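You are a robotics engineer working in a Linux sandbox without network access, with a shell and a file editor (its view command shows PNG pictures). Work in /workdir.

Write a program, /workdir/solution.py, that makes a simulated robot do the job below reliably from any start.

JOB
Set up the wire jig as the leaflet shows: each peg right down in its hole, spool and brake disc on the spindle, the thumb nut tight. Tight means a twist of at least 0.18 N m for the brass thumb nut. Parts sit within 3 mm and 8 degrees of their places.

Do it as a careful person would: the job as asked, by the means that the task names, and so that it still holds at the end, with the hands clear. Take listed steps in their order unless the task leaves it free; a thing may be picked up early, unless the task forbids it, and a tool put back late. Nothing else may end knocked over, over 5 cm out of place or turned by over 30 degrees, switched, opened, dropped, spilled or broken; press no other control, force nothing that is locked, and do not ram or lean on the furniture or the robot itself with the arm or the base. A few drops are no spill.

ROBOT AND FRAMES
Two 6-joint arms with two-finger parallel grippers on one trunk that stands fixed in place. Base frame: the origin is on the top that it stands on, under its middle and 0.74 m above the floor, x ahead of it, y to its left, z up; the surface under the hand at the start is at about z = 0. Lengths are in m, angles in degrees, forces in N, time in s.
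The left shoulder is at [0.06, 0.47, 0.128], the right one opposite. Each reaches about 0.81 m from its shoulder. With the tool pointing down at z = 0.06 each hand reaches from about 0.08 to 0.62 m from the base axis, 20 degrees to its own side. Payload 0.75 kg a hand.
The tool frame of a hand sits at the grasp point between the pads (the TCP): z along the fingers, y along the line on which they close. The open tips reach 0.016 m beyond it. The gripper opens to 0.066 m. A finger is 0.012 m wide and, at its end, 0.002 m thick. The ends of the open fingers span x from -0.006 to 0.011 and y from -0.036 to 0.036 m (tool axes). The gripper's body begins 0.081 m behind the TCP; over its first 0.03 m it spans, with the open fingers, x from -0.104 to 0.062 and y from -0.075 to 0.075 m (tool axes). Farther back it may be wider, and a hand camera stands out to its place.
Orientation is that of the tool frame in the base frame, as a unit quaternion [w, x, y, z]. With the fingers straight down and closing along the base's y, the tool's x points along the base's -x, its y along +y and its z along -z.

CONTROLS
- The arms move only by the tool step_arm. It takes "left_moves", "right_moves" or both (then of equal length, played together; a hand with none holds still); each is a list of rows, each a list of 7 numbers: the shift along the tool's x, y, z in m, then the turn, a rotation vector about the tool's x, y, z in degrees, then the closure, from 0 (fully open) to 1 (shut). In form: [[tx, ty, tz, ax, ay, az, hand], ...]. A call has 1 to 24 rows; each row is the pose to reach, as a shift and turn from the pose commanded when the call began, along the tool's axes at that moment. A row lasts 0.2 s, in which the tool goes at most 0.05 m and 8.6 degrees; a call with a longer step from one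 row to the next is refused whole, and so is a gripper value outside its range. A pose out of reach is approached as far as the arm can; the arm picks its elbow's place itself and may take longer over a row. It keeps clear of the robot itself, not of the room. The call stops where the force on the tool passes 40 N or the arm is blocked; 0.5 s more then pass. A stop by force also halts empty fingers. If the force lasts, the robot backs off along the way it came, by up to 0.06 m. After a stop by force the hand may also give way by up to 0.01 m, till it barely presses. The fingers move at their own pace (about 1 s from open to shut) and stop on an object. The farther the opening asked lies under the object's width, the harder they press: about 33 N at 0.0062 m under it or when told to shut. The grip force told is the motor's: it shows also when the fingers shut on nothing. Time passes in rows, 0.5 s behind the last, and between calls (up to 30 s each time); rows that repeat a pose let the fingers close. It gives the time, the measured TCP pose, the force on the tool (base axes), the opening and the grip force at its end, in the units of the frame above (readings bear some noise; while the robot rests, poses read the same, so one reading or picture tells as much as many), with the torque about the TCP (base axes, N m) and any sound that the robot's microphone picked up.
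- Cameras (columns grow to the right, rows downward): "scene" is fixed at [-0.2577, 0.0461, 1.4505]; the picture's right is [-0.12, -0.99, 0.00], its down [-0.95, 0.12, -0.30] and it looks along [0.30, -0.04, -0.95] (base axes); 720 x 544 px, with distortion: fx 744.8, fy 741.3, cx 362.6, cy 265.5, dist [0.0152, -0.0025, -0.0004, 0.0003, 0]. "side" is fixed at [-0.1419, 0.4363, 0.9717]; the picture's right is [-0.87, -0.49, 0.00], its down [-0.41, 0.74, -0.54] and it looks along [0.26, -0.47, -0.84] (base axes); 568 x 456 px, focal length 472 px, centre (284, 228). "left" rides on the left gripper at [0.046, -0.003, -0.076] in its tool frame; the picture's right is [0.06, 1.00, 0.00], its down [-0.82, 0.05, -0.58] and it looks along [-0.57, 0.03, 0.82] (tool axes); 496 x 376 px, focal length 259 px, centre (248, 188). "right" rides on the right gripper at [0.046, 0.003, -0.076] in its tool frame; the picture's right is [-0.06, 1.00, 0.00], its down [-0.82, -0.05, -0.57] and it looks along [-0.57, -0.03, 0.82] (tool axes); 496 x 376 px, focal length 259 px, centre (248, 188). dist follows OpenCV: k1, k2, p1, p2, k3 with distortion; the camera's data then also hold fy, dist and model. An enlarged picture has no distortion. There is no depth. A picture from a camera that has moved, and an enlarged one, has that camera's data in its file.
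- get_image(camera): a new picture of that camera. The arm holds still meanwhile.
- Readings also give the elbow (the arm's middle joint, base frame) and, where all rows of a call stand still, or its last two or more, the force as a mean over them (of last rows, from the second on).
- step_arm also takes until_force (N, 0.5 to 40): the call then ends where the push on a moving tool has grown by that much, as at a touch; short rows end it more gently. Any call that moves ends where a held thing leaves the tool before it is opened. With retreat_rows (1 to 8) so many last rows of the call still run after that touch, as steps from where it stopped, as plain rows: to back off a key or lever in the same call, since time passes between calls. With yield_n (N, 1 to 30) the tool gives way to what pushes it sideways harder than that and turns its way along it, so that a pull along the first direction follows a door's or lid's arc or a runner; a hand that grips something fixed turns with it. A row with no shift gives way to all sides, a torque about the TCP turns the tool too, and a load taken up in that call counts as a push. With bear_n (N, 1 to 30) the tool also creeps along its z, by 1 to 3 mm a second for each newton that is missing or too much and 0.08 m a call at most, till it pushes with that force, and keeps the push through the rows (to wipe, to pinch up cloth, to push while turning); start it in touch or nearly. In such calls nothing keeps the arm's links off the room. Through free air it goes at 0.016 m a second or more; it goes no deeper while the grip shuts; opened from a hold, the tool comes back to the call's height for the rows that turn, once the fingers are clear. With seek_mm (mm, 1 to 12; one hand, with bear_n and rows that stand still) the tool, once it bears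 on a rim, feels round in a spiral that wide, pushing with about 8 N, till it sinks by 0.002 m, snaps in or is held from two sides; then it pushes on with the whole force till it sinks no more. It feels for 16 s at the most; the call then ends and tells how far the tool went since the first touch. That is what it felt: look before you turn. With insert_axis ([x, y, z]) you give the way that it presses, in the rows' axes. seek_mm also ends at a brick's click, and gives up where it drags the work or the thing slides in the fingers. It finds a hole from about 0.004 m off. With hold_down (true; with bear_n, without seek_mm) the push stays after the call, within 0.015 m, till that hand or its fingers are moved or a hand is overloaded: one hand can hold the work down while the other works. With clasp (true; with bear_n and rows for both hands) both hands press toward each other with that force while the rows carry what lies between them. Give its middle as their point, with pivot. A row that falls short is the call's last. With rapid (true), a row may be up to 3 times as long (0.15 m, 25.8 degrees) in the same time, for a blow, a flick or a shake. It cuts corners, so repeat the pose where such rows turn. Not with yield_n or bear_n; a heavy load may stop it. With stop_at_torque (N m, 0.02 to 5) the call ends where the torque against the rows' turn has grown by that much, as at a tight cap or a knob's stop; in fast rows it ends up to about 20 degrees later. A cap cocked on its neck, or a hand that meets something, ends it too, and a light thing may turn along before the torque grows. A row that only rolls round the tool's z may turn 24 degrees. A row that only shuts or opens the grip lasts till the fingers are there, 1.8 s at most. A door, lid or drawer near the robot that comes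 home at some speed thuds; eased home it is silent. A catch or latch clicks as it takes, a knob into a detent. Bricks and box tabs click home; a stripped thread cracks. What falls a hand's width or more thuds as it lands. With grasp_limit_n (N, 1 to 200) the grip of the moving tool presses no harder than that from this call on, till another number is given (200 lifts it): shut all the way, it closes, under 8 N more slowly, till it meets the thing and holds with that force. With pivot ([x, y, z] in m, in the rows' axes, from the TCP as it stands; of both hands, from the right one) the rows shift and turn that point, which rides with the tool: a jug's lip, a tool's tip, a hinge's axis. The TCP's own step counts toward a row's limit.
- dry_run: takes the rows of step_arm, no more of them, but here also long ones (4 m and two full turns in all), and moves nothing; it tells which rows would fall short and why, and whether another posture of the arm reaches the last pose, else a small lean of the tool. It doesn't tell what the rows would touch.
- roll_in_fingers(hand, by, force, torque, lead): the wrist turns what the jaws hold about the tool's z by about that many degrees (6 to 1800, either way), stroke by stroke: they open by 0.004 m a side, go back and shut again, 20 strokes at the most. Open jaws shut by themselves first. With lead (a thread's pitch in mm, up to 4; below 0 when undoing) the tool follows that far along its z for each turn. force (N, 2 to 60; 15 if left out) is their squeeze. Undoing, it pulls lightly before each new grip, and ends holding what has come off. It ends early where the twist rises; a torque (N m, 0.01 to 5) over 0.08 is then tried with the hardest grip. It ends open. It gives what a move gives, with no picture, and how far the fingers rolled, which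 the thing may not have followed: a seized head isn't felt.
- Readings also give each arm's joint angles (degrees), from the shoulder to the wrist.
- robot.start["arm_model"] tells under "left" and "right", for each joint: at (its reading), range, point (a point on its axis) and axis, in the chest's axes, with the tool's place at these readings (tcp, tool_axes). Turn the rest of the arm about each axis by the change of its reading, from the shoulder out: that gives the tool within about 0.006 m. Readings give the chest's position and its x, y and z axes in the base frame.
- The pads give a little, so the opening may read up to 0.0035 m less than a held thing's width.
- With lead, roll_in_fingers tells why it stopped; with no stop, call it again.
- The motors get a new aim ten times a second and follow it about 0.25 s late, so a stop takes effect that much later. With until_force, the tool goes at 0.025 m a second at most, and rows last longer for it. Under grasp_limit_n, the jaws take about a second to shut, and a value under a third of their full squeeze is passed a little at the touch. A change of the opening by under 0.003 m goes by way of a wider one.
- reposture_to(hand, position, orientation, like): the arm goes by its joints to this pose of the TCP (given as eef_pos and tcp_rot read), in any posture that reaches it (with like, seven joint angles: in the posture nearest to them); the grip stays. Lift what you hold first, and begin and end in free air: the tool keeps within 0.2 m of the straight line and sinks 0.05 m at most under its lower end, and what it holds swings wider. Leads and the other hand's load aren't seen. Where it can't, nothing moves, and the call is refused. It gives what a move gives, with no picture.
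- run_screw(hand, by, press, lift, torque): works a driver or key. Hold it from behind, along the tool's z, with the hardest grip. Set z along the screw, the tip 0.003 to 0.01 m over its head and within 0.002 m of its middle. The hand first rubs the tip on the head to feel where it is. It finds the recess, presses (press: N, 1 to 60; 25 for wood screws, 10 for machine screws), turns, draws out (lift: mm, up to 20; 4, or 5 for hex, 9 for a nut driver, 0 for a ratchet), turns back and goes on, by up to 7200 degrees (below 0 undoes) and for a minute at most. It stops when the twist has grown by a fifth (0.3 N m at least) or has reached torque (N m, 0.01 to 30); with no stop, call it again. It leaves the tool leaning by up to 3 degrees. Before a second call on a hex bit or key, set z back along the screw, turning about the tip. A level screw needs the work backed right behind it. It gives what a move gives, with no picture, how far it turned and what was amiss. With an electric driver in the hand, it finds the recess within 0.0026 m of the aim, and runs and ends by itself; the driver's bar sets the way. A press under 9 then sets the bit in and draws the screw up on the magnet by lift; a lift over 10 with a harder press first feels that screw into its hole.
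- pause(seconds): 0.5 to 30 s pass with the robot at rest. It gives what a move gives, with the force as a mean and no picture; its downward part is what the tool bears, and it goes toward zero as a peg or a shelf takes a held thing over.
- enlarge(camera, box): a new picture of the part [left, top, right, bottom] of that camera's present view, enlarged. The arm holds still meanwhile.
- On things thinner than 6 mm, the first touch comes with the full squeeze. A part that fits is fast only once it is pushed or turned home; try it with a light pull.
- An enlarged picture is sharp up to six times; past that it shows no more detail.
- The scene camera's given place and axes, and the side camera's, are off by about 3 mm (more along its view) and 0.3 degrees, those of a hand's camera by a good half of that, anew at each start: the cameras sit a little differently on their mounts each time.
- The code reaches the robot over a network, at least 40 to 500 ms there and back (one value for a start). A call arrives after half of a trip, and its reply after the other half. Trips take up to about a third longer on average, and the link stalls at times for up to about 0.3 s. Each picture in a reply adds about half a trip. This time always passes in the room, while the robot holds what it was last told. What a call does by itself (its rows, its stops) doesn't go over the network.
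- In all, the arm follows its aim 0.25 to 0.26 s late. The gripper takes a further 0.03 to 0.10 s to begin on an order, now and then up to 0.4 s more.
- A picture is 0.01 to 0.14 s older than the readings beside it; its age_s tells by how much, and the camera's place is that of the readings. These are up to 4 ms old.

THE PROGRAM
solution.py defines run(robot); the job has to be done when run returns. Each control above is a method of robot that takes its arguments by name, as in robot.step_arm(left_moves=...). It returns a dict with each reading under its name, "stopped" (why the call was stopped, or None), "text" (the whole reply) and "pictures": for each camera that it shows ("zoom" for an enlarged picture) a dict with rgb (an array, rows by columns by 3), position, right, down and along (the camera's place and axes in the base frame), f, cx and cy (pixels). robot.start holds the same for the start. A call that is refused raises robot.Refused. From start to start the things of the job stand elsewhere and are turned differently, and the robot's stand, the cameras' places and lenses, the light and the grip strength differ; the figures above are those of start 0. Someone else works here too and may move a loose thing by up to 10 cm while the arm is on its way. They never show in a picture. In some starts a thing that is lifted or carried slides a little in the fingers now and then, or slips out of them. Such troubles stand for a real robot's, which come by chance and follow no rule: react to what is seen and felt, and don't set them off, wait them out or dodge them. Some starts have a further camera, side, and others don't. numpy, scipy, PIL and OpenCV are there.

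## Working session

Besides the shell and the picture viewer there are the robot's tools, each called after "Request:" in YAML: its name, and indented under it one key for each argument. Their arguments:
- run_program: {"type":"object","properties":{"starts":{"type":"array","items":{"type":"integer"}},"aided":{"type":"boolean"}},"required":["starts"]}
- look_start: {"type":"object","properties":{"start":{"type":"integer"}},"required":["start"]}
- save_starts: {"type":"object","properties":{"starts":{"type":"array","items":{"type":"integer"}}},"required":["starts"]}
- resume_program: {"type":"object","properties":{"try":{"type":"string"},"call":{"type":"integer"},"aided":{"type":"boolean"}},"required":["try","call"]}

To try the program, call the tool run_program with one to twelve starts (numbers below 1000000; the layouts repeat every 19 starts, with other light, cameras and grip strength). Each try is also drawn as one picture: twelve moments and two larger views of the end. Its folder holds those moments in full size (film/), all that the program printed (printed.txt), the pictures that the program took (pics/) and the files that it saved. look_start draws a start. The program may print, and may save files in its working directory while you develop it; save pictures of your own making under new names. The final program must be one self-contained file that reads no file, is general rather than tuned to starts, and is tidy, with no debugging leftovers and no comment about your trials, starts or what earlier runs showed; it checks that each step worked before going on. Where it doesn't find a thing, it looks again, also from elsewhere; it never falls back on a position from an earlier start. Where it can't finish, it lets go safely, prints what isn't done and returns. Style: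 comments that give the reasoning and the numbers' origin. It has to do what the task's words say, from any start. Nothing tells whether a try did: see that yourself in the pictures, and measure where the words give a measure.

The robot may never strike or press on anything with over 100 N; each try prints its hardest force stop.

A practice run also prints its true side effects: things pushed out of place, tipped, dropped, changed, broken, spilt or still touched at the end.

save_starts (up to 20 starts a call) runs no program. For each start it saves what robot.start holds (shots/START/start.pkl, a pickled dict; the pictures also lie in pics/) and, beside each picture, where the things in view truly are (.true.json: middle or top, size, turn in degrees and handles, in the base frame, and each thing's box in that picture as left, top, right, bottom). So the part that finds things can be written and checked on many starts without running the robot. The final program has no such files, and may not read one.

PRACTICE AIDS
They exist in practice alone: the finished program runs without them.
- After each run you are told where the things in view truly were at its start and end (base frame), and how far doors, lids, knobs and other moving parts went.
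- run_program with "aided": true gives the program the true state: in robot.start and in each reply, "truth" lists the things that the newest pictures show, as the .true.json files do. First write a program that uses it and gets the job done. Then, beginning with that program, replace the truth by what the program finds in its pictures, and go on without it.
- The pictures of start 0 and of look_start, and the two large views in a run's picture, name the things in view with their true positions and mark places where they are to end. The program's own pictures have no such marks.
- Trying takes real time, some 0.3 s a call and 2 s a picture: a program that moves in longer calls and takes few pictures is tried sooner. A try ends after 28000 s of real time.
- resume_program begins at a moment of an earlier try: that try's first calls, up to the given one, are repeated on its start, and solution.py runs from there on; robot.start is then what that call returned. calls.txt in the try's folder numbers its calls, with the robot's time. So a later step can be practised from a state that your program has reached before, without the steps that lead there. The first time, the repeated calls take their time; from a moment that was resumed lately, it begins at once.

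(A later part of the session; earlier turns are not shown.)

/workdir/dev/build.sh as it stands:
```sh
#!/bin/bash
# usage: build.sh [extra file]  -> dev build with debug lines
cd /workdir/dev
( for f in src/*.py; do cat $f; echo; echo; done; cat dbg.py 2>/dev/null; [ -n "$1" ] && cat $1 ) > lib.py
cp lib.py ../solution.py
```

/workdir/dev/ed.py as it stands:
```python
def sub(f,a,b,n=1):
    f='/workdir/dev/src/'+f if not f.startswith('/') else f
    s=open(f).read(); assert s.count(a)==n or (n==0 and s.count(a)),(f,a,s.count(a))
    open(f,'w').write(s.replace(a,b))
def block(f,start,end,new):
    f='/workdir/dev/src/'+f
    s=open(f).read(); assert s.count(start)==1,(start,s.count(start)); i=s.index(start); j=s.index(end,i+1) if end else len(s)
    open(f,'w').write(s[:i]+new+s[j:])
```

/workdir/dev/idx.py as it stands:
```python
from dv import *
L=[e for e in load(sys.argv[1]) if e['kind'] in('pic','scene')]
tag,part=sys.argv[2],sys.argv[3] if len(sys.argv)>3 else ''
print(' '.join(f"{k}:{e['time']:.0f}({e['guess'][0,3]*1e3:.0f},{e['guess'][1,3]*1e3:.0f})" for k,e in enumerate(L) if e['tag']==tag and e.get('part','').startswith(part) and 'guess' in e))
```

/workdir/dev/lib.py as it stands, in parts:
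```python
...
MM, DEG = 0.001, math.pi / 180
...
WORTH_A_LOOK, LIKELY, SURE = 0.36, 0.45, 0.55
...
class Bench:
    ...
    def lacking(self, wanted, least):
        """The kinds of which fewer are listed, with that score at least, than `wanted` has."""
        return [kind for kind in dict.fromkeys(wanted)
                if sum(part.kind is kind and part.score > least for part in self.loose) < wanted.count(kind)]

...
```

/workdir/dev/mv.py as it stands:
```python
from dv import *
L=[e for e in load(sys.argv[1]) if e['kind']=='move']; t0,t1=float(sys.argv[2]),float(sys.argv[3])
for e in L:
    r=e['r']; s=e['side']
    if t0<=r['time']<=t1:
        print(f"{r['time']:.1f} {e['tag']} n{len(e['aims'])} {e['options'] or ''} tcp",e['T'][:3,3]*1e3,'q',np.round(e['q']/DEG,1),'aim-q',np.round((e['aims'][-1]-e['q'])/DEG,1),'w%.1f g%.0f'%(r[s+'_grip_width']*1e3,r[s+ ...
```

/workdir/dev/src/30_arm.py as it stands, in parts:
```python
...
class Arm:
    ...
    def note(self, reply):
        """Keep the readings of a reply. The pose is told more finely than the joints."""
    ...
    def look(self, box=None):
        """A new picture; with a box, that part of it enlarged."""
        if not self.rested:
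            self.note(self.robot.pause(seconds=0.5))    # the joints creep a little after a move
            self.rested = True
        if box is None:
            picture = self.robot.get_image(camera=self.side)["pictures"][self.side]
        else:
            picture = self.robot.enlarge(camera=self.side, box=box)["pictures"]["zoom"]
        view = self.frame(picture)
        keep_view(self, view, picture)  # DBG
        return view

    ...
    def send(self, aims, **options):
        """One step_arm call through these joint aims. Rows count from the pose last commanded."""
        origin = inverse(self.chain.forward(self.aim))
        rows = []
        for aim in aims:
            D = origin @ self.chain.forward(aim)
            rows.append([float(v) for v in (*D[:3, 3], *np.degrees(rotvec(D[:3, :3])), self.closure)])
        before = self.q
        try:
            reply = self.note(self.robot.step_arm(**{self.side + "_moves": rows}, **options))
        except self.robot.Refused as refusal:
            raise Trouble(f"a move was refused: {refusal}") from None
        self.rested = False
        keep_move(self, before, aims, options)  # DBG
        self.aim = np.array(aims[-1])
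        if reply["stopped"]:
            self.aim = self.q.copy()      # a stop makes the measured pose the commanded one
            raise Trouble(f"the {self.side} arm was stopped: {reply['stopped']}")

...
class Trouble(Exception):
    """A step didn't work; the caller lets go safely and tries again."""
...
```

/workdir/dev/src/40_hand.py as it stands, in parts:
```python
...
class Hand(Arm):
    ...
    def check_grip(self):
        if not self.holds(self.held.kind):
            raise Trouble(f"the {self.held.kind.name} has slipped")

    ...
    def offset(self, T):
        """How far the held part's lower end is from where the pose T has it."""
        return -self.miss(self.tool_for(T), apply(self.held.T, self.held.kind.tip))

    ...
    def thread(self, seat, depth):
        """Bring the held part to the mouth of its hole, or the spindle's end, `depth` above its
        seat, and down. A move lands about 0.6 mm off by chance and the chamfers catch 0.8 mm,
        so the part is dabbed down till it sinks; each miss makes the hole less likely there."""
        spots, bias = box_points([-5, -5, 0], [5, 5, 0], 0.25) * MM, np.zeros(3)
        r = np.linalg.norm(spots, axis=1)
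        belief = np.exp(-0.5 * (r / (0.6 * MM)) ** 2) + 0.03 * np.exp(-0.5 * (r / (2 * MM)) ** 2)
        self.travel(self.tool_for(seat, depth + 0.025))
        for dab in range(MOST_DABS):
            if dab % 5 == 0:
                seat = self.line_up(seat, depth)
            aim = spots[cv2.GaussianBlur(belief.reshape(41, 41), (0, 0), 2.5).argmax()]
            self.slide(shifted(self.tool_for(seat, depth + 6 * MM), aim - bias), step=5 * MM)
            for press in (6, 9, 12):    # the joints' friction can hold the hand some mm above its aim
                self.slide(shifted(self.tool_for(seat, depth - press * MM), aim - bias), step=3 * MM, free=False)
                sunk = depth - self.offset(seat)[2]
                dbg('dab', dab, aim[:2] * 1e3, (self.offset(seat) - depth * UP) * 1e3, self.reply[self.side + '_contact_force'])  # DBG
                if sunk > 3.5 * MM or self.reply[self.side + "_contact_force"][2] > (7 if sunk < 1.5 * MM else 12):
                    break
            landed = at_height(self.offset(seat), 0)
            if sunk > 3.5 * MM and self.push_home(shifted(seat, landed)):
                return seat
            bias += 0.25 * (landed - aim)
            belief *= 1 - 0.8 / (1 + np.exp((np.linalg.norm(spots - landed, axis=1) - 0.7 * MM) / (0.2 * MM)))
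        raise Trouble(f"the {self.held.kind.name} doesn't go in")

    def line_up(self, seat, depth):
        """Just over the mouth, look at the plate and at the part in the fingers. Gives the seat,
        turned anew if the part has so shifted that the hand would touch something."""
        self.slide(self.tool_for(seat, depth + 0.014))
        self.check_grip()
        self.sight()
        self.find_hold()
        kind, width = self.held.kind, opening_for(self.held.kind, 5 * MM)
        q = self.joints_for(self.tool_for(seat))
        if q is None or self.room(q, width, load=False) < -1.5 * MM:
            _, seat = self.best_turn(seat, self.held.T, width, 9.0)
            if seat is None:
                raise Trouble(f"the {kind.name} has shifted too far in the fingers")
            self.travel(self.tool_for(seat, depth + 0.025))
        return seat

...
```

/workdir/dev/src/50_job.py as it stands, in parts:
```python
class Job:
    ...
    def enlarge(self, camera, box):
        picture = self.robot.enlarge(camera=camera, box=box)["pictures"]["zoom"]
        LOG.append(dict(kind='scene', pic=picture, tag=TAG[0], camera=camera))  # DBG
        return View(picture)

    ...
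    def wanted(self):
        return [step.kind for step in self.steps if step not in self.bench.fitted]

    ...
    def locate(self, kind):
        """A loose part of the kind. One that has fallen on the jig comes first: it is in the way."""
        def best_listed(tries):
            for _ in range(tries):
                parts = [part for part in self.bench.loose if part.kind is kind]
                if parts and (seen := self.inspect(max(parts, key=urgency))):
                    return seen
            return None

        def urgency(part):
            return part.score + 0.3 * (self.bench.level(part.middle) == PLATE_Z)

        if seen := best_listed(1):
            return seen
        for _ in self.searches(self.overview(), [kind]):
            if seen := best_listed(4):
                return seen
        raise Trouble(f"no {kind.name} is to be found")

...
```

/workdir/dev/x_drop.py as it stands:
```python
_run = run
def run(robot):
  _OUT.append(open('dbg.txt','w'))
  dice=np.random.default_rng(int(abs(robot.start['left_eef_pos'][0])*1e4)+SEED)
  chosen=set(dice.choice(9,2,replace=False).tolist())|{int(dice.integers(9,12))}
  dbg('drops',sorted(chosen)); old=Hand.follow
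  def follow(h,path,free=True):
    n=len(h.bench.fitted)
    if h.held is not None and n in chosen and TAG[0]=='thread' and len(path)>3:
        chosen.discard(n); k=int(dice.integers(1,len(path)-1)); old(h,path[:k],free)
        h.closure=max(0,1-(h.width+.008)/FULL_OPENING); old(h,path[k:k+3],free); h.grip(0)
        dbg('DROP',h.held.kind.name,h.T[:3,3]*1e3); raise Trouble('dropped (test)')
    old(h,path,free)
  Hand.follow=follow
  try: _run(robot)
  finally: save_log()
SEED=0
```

```bash
cd /workdir/dev; grep -n -A22 "== spool" ../runs/023_start215/dbg.txt | cut -c1-220 | head -50; T=$(grep "== spool" ../runs/023_start215/dbg.txt | head -1 | awk '{print $NF}'); python3 mv.py 023_start215 $T $(python3 -c "print($T+95)") | cut -c1-260 | tail -22
```

```text
310:== spool 0 919.60
311-identify spool [0.59] [ 0.24 -0.6   0.  ]
312-plan left spool 0.84 16.00
313-plan right spool 0.05 -0.00
314-refit 0.66 [-0.53  0.62  0.  ]
315-at grasp [-0.5  -0.83 -0.52]
316-sight 6 [-0.31 -0.25  0.58] [-0.17 -0.18  0.38]
317-hold 0.72 [-0.36  0.11  1.02] -1.15 55.40
318-dab 0 [0. 0.] [-0.18 -0.31 -5.97] [1.9, 2.1, 1.3]
319-push [ 1.07  3.65 13.53] [0.9, -0.1, 21.2]
320-push [ 1.09  3.77 13.46] [-0.4, -1.8, 23.4]
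321-push [ 1.05  3.87 13.43] [-3.5, -9.7, 26.7]
322-hold 0.19 [2.56 0.08 3.67] -3.98 7.90
323-TROUBLE the right arm was stopped: stopped in row 7 (right hand): the force on the tool passed its limit at 47 N (the readings are from after the stop); the commanded pose is now the measured one
324:== spool 1 967.10
325-sight 3 [-0.06  0.25  0.02] [-0.11  0.21 -0.08]
326-seated spool 0.55 [ 0.51  0.28 -0.28] 0.46 [ 0.03 -0.71  1.  ] True 970.10
327-== brake disc 0 970.10
328-identify brake disc [0.57] [ 0.05 -0.26  0.  ]
329-plan left brake disc 9.00 None
330-plan right brake disc 0.42 -0.00
331-refit 0.74 [-0.41 -0.05  0.  ]
332-at grasp [ 0.54 -0.14 -0.06]
333-sight 7 [-0.49  0.16  0.11] [-0.48  0.16  0.1 ]
334-hold 0.66 [-1.07  0.18  0.07] -0.52 34.30
335-dab 0 [0. 0.] [ 0.31 -0.35 -6.75] [0.6, 1.3, 3.2]
336-push [-0.17  0.37  0.05] [1.8, 3.3, 10.3]
337-hold 0.66 [ 0.14 -0.02 -0.35] -0.70 34.30
338-sight 8 [-0.44  0.    0.19] [-0.41  0.01  0.18]
339-seated brake disc 0.61 [ 0.38 -0.39  0.3 ] 0.63 [ 0.32 -0.48  1.02] True 1001.60
340-== thumb nut 0 1001.60
341-identify thumb nut [0.56 0.34] [-0.05 -0.03  0.  ]
342-plan left thumb nut 9.00 None
343-plan right thumb nut 0.04 -0.00
344-refit 0.47 [ 0.15 -0.51  0.  ]
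345-at grasp [ 0.29 -0.61 -1.03]
346-DROP thumb nut [222.91 -43.29 115.84]
978.4 pick n3  tcp [ 320.75 -167.17   41.64] q [ 50.2  16.7 104.7  -1.6  56.8   6. ] aim-q [ 0.1 -0.   0.2 -0.2  0.2 -0.1] w51.8 g0 F [2.4, 1.3, 3.0] tz 0.08 
979.8 pick n4  tcp [ 320.8  -167.33   19.57] q [ 50.   19.1 106.   -1.3  53.4   5.2] aim-q [-0.2 -0.1  0.3 -0.3 -0.1  0.1] w51.8 g0 F [0.9, 2.1, 4.1] tz -0.06 
980.9 pick n2  tcp [ 320.58 -167.81   19.19] q [ 50.   19.2 105.9  -1.2  53.6   5.1] aim-q [ 0.1 -0.8  0.  -0.1 -0.3  0.2] w51.8 g0 F [-2.6, -3.1, -0.9] tz -0.03 
982.3 pick n2 {'grasp_limit_n': 200} tcp [ 320.7  -167.32   19.28] q [ 50.   19.2 105.9  -1.2  53.5   4.9] aim-q [ 0.  -0.8  0.1 -0.1 -0.2  0.3] w34.3 g23 F [-2.3, -1.2, -0.5] tz -0.01 
983.9 pick n5  tcp [ 320.06 -167.52   33.03] q [ 50.   17.8 104.9  -1.   56.2   4.7] aim-q [ 0.1 -1.5 -0.5 -0.2  0.   0.2] w34.3 g23 F [-0.9, 0.6, -5.7] tz -0.04 
985.1 pick n3  tcp [ 320.4  -168.39   66.94] q [ 49.9  14.7 102.4  -1.2  62.    4.7] aim-q [ 0.1 -1.4 -0.6 -0.3 -0.   0.5] w34.3 g24 F [0.1, 1.0, -4.6] tz 0.04 
987.2 thread n7  tcp [224.2  -43.08 114.22] q [69.8 21.6 81.9 -1.6 74.9 -4.7] aim-q [ 0.3 -0.1 -0.7 -0.1  0.2 -0.1] w34.3 g23 F [-3.3, -10.1, -0.8] tz -0.08 
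988.0 thread n1  tcp [224.55 -42.7  105.2 ] q [69.9 22.2 82.9 -1.8 73.4 -4.7] aim-q [ 0.3 -0.1  0.6  0.2 -0.3  0.5] w34.3 g23 F [1.2, 1.2, 3.0] tz 0.08 
990.7 thread n2  tcp [223.61 -44.1   96.7 ] q [69.8 22.8 83.6 -1.6 72.7 -4.4] aim-q [ 0.3 -0.1  0.5  0.2 -0.4  0.2] w34.3 g23 F [1.7, 1.5, 3.5] tz 0.13 
992.3 thread n5  tcp [223.39 -43.81  82.59] q [69.9 23.5 85.2 -1.6 70.2 -4.5] aim-q [ 0.3 -0.1  0.2 -0.   0.2 -0.3] w34.3 g23 F [0.6, 1.3, 3.2] tz -0.02 
994.2 thread n6  tcp [223.21 -43.44  63.39] q [69.9 24.9 87.  -1.6 67.1 -4.5] aim-q [-0.1  0.1  0.7  0.  -0.5  0. ] w34.3 g22 F [1.8, 3.3, 10.3] tz -0.04 
996.6 thread n2  tcp [223.41 -43.44  63.48] q [69.9 24.8 87.  -1.7 67.  -4.5] aim-q [ 0.  -0.6 -0.1  0.1  0.  -0. ] w34.3 g23 F [-0.4, -1.6, 1.9] tz 0.0 
997.9 thread n2  tcp [223.82 -43.56  63.56] q [69.9 24.8 87.  -1.9 67.  -4.4] aim-q [-0.  -0.6 -0.1  0.2  0.1 -0.1] w46.2 g0 F [0.0, -1.6, -0.7] tz -0.03 
999.3 thread n4  tcp [224.52 -43.56  74.7 ] q [69.9 24.5 85.3 -2.  69.7 -4.5] aim-q [ 0.  -2.  -0.2  0.1 -0.1  0.1] w46.2 g0 F [-0.4, -0.8, -5.8] tz -0.02 
1000.5 thread n3  tcp [223.66 -43.6  110.01] q [69.9 22.3 81.7 -1.7 75.3 -4.5] aim-q [ 0.  -1.7 -0.4  0.  -0.1  0. ] w46.2 g0 F [-0.5, -0.7, -4.4] tz 0.02 
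1004.8 locate n10  tcp [ 183.09 -254.46   71.27] q [ 60.9 -12.1 135.   -1.4  55.2   1.7] aim-q [-0.2 -0.4  0.3 -0.  -0.3  0.5] w66.0 g0 F [3.6, 5.2, 0.3] tz 0.17 
1007.6 pick n3  tcp [ 214.02 -213.61   68.94] q [ 60.   -2.4 125.   -1.8  55.9   0.5] aim-q [ 0.2 -0.4 -0.8  0.1  0.6  0. ] w42.9 g0 F [-4.3, -5.7, -1.3] tz -0.11 
1010.0 pick n2  tcp [ 212.19 -211.15   42.85] q [ 60.3   0.8 127.2  -1.5  50.5   0.7] aim-q [ 0.2 -0.4  0.7  0.2 -0.   0.4] w42.9 g0 F [0.7, 0.2, 3.9] tz 0.1 
1010.9 pick n1  tcp [ 211.05 -212.63   42.79] q [ 60.4   0.8 127.2  -1.6  50.9   1.2] aim-q [-0.1 -1.3  0.6  0.  -0.1 -0.1] w42.9 g0 F [3.2, 6.0, -2.1] tz 0.12 
1012.4 pick n4  tcp [ 211.37 -212.18   22.04] q [ 60.4   3.4 129.   -1.5  46.    0.9] aim-q [-0.3  0.   0.4 -0.1 -0.1 -0.4] w42.9 g0 F [-0.4, 1.9, 3.9] tz -0.03 
1013.4 pick n2  tcp [ 210.95 -212.57   21.77] q [ 60.4   3.5 129.   -1.5  46.2   0.9] aim-q [-0.  -0.8  0.1 -0.  -0.3  0. ] w42.9 g0 F [0.0, -1.4, -3.5] tz 0.04 
1014.6 pick n2 {'grasp_limit_n': 200} tcp [ 210.85 -212.47   21.87] q [ 60.4   3.5 128.9  -1.5  46.3   0.9] aim-q [-0.  -0.8  0.1 -0.  -0.3 -0. ] w27.1 g23 F [1.3, 0.3, -1.0] tz 0.09 
```

```bash
cd /workdir/dev; grep -n -B8 -A8 "TROUBLE" ../runs/020_start205/dbg.txt | cut -c1-220 | head -50; grep -n -B6 -A6 "TROUBLE" ../runs/020_start200/dbg.txt | cut -c1-220; cat ../runs/020_start205/printed.txt | tail -4
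```

```text
194-stroke False 3.72 [0.31 0.09 1.76] 26.90 0.08 -159.23 155.77
195-twist 0.05 [1.7, 1.2, 5.1]
196-stroke False 2.63 [-1.09 -1.12  1.51] 26.20 0.06 -159.23 155.77
197-twist 0.08 [-3.7, -5.3, 2.8]
198-stroke False 1.53 [-0.66 -0.23 -1.66] 26.90 0.06 -159.23 155.77
199-twist 0.06 [2.8, 3.6, 6.5]
200-stroke False 0.44 [ 0.42  0.7  -0.56] 26.60 0.09 -159.23 155.77
201-slip stop stopped in row 11 (right hand): the torque grew by the amount asked; t 52.72 23.40
202:TROUBLE the right arm was stopped: stopped in row 2 (right hand): the held thing left the tool; the commanded pose is now the measured one
203-== thumb nut 1 612.10
204-sight 5 [-0.15  0.83  0.94] [-0.1   0.72  0.73]
205-seated thumb nut 0.46 [-0.57 -0.66  0.73] 0.40 [-0.63 -0.76  1.  ] True 615.70
206-plan left thumb nut 9.00 None
207-plan right thumb nut 0.03 -0.00
208-refit 0.50 [-0.2  -0.49  0.  ]
209-at grasp [0.6  0.46 0.5 ]
210-slip stop stopped in row 3 (right hand): the torque grew by the amount asked; th 30.99 25.50
157-== brake disc 0 522.10
158-identify brake disc [0.53 0.53 0.28 0.24 0.08 0.12 0.17 0.2  0.1  0.13] [-1.65 -0.02  0.  ]
159-plan left brake disc 9.00 None
160-plan right brake disc 0.39 -0.00
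161-refit 0.71 [ 0.39 -0.14  0.  ]
162-at grasp [0.47 0.25 0.72]
163:TROUBLE the fingers didn't shut on the brake disc
164-== brake disc 1 550.20
165-sight 3 [0.37 0.19 0.15] [0.21 0.17 0.1 ]
166-seated brake disc 0.02 [-0.42 -0.3  -0.38] 0.04 [ 0.57 -0.11  2.11] True 554.10
167-sight 7 [ 0.09 -0.43  0.68] [-0.07 -0.32  0.53]
168-seated brake disc 0.09 [-0.75 -0.19 -0.97] 0.05 [ 0.42 -0.02  1.14] True 560.50
169-identify brake disc [0. 0. 0. 0. 0. 0. 0. 0. 0. 0.] [2.51 2.09 0.  ]
Trouble: the right arm was stopped: stopped in row 2 (right hand): the held thing left the tool; the commanded pose is now the measured one.
All parts are seen in their places, and the thumb nut is tight.
```

```bash
cd /workdir/dev; python3 mv.py 023_start215 935 968 | cut -c1-260 ; python3 idx.py 023_start215 thread spool
```

```text
935.3 pick n12  tcp [ 168.12 -123.06   76.7 ] q [ 73.5   7.7 110.2  -1.4  60.8  -0.9] aim-q [ 0.  -0.3 -0.4  0.1 -0.1  0. ] w65.7 g0 F [-1.8, -8.5, -1.4] tz 0.14 
937.7 pick n2  tcp [ 169.18 -121.64   49.88] q [ 73.5  10.3 112.4  -1.7  55.6  -1. ] aim-q [-0.4 -0.2  0.5 -0.1 -0.3 -0.4] w65.7 g0 F [-0.1, 0.8, 3.4] tz -0.05 
939.2 pick n4  tcp [ 169.96 -121.58   27.53] q [ 73.3  12.9 113.8  -1.7  51.8  -1.1] aim-q [-0.2 -0.3  0.7  0.3 -0.4 -0.4] w65.7 g0 F [-0.1, 0.9, 3.3] tz -0.09 
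940.2 pick n2  tcp [ 170.15 -121.46   27.43] q [ 73.2  12.8 113.9  -1.4  51.6  -1.3] aim-q [ 0.1 -0.7 -0.1 -0.2  0.1  0.3] w65.7 g0 F [-1.2, -0.7, -0.4] tz -0.09 
941.9 pick n2 {'grasp_limit_n': 200} tcp [ 170.66 -120.97   27.61] q [ 73.2  12.9 113.8  -1.5  51.6  -1.4] aim-q [ 0.1 -0.7  0.  -0.2  0.1  0.3] w55.4 g23 F [-1.0, -0.3, 0.0] tz 0.12 
943.4 pick n4  tcp [ 170.28 -122.98   40.32] q [ 73.2  11.6 112.8  -1.6  54.7  -1.3] aim-q [-0.  -1.6 -0.5  0.1 -0.2 -0.1] w55.4 g23 F [-0.8, -0.8, -6.7] tz -0.07 
944.6 pick n3  tcp [ 169.81 -123.76   75.11] q [ 73.2   7.9 110.3  -1.5  60.7  -1.6] aim-q [ 0.  -1.3 -0.8  0.1 -0.1 -0. ] w55.4 g23 F [-1.4, 0.7, -6.8] tz -0.06 
947.2 thread n10  tcp [226.65 -40.23 120.9 ] q [69.7 22.2 79.7 -1.7 76.9 -4.6] aim-q [ 0.  -0.7  0.9 -0.1 -0.4 -0.2] w55.4 g23 F [0.3, 2.5, 2.2] tz -0.13 
948.1 thread n1  tcp [224.97 -41.02 111.41] q [69.7 22.2 81.5 -1.3 74.8 -4.5] aim-q [ 0.5 -0.7  0.4 -0.1 -0.2  0.3] w55.4 g23 F [2.9, 3.3, 0.8] tz 0.07 
950.8 thread n2  tcp [224.58 -41.32 103.41] q [69.9 23.6 81.  -1.7 75.4 -4.5] aim-q [ 0.3 -0.4 -0.5 -0.2 -0.1  0.1] w55.4 g23 F [-3.5, -10.9, -3.0] tz 0.0 
952.2 thread n4  tcp [223.65 -40.64  92.57] q [70.  23.9 82.6 -1.7 73.1 -4.3] aim-q [ 0.2 -0.1  0.2  0.  -0.   0.2] w55.4 g23 F [1.9, 2.1, 1.3] tz 0.12 
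955.5 thread n13  tcp [224.5  -37.52  60.16] q [70.1 25.9 86.  -1.7 66.6 -4.7] aim-q [-0.   1.3  1.4 -0.  -1.4  0. ] w7.9 g23 F [0.9, -0.1, 21.2] tz 0.0 
957.1 thread n5  tcp [224.43 -37.63  60.11] q [70.1 25.5 86.5 -1.8 65.9 -4.2] aim-q [-0.   1.8  1.1  0.1 -1.1  0.1] w7.9 g24 F [-0.4, -1.8, 23.4] tz 0.16 
958.9 thread n6  tcp [224.44 -37.71  60.11] q [70.  25.3 86.8 -1.5 65.5 -4.5] aim-q [-0.2  2.3  1.   0.  -1.2 -0.2] w7.9 g23 F [-3.5, -9.7, 26.7] tz -0.1 
962.2 thread n9  tcp [224.36 -37.72  60.71] q [70.1 26.2 85.3 -1.7 67.6 -4.4] aim-q [-0.1 -3.8 -4.9 -0.2  7.7 -0.1] w7.9 g24 F [2.4, 7.1, 4.4] tz -0.08 stopped in row 7 (right hand): the force on the tool passed 
963.2 thread n2  tcp [224.36 -37.81  60.7 ] q [70.  26.1 85.5 -1.6 67.4 -4.4] aim-q [ 0.  -0.6 -0.2 -0.   0.1  0. ] w7.9 g23 F [2.4, 9.3, 0.4] tz -0.02 
964.5 thread n2  tcp [225.11 -36.12  60.75] q [70.  26.1 85.5 -1.6 66.8 -4.5] aim-q [ 0.  -0.6 -0.2 -0.1  0.7  0.1] w19.8 g0 F [3.6, 10.9, -1.0] tz -0.01 
965.9 thread n4  tcp [225.15 -35.79  77.23] q [70.  24.8 84.3 -1.7 69.  -4.5] aim-q [-0.  -1.  -0.7  0.1  0.4 -0. ] w19.8 g0 F [0.0, -0.4, -5.0] tz 0.03 
967.1 thread n3  tcp [224.39 -36.4  112.65] q [70.  22.5 80.9 -1.4 74.4 -4.5] aim-q [ 0.1 -0.5 -1.1 -0.   0.7  0. ] w19.8 g0 F [-0.8, -0.4, -5.0] tz -0.13 
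238:949(223,-45) 239:960(223,-41)
```

```bash
cd /workdir/dev; python3 - <<'E'
from ed import *
sub('40_hand.py','''                sunk = depth - self.offset(seat)[2]
''','''                self.check_grip()
                sunk = depth - self.offset(seat)[2]
''')
sub('40_hand.py','''self.reply[self.side + '_contact_force'])  # DBG
            if self.offset(seat)[2] < 1.5 * MM:''','''self.reply[self.side + '_contact_force'])  # DBG
            self.check_grip()
            if self.offset(seat)[2] < 1.5 * MM:''')
sub('50_job.py','''        if seen := best_listed(1):
            return seen''','''        if not self.bench.lacking(self.wanted(), LIKELY) and (seen := best_listed(1)):
            return seen''')
sub('50_job.py','''        """A loose part of the kind. One that has fallen on the jig comes first: it is in the way."""''',
'''        """A loose part of the kind. While any part is lost it could be in the way, so the table is
        looked over first, and one that has fallen on the jig is taken before the others."""''')
sub('30_arm.py','''        try:
            reply = self.note(self.robot.step_arm(**{self.side + "_moves": rows}, **options))
        except self.robot.Refused as refusal:
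            raise Trouble(f"a move was refused: {refusal}") from None
''','''        reply = self.note(ask(self.robot, "step_arm", **{self.side + "_moves": rows}, **options))
''')
sub('30_arm.py','self.note(self.robot.pause(seconds=0.5))','self.note(ask(self.robot, "pause", seconds=0.5))')
sub('30_arm.py','self.robot.get_image(camera=self.side)','ask(self.robot, "get_image", camera=self.side)')
sub('30_arm.py','self.robot.enlarge(camera=self.side, box=box)','ask(self.robot, "enlarge", camera=self.side, box=box)')
sub('50_job.py','self.robot.enlarge(camera=camera, box=box)','ask(self.robot, "enlarge", camera=camera, box=box)')
open('src/30_arm.py','a').write('''

def ask(robot, control, **arguments):
    """Call one of the robot's controls; a refusal is trouble like any other."""
    try:
        return getattr(robot, control)(**arguments)
    except robot.Refused as refusal:
        raise Trouble(f"{control} was refused: {refusal}") from None
''')
E
./build.sh x_drop.py; python3 -c "import lib"
```

```text
(no output)
```

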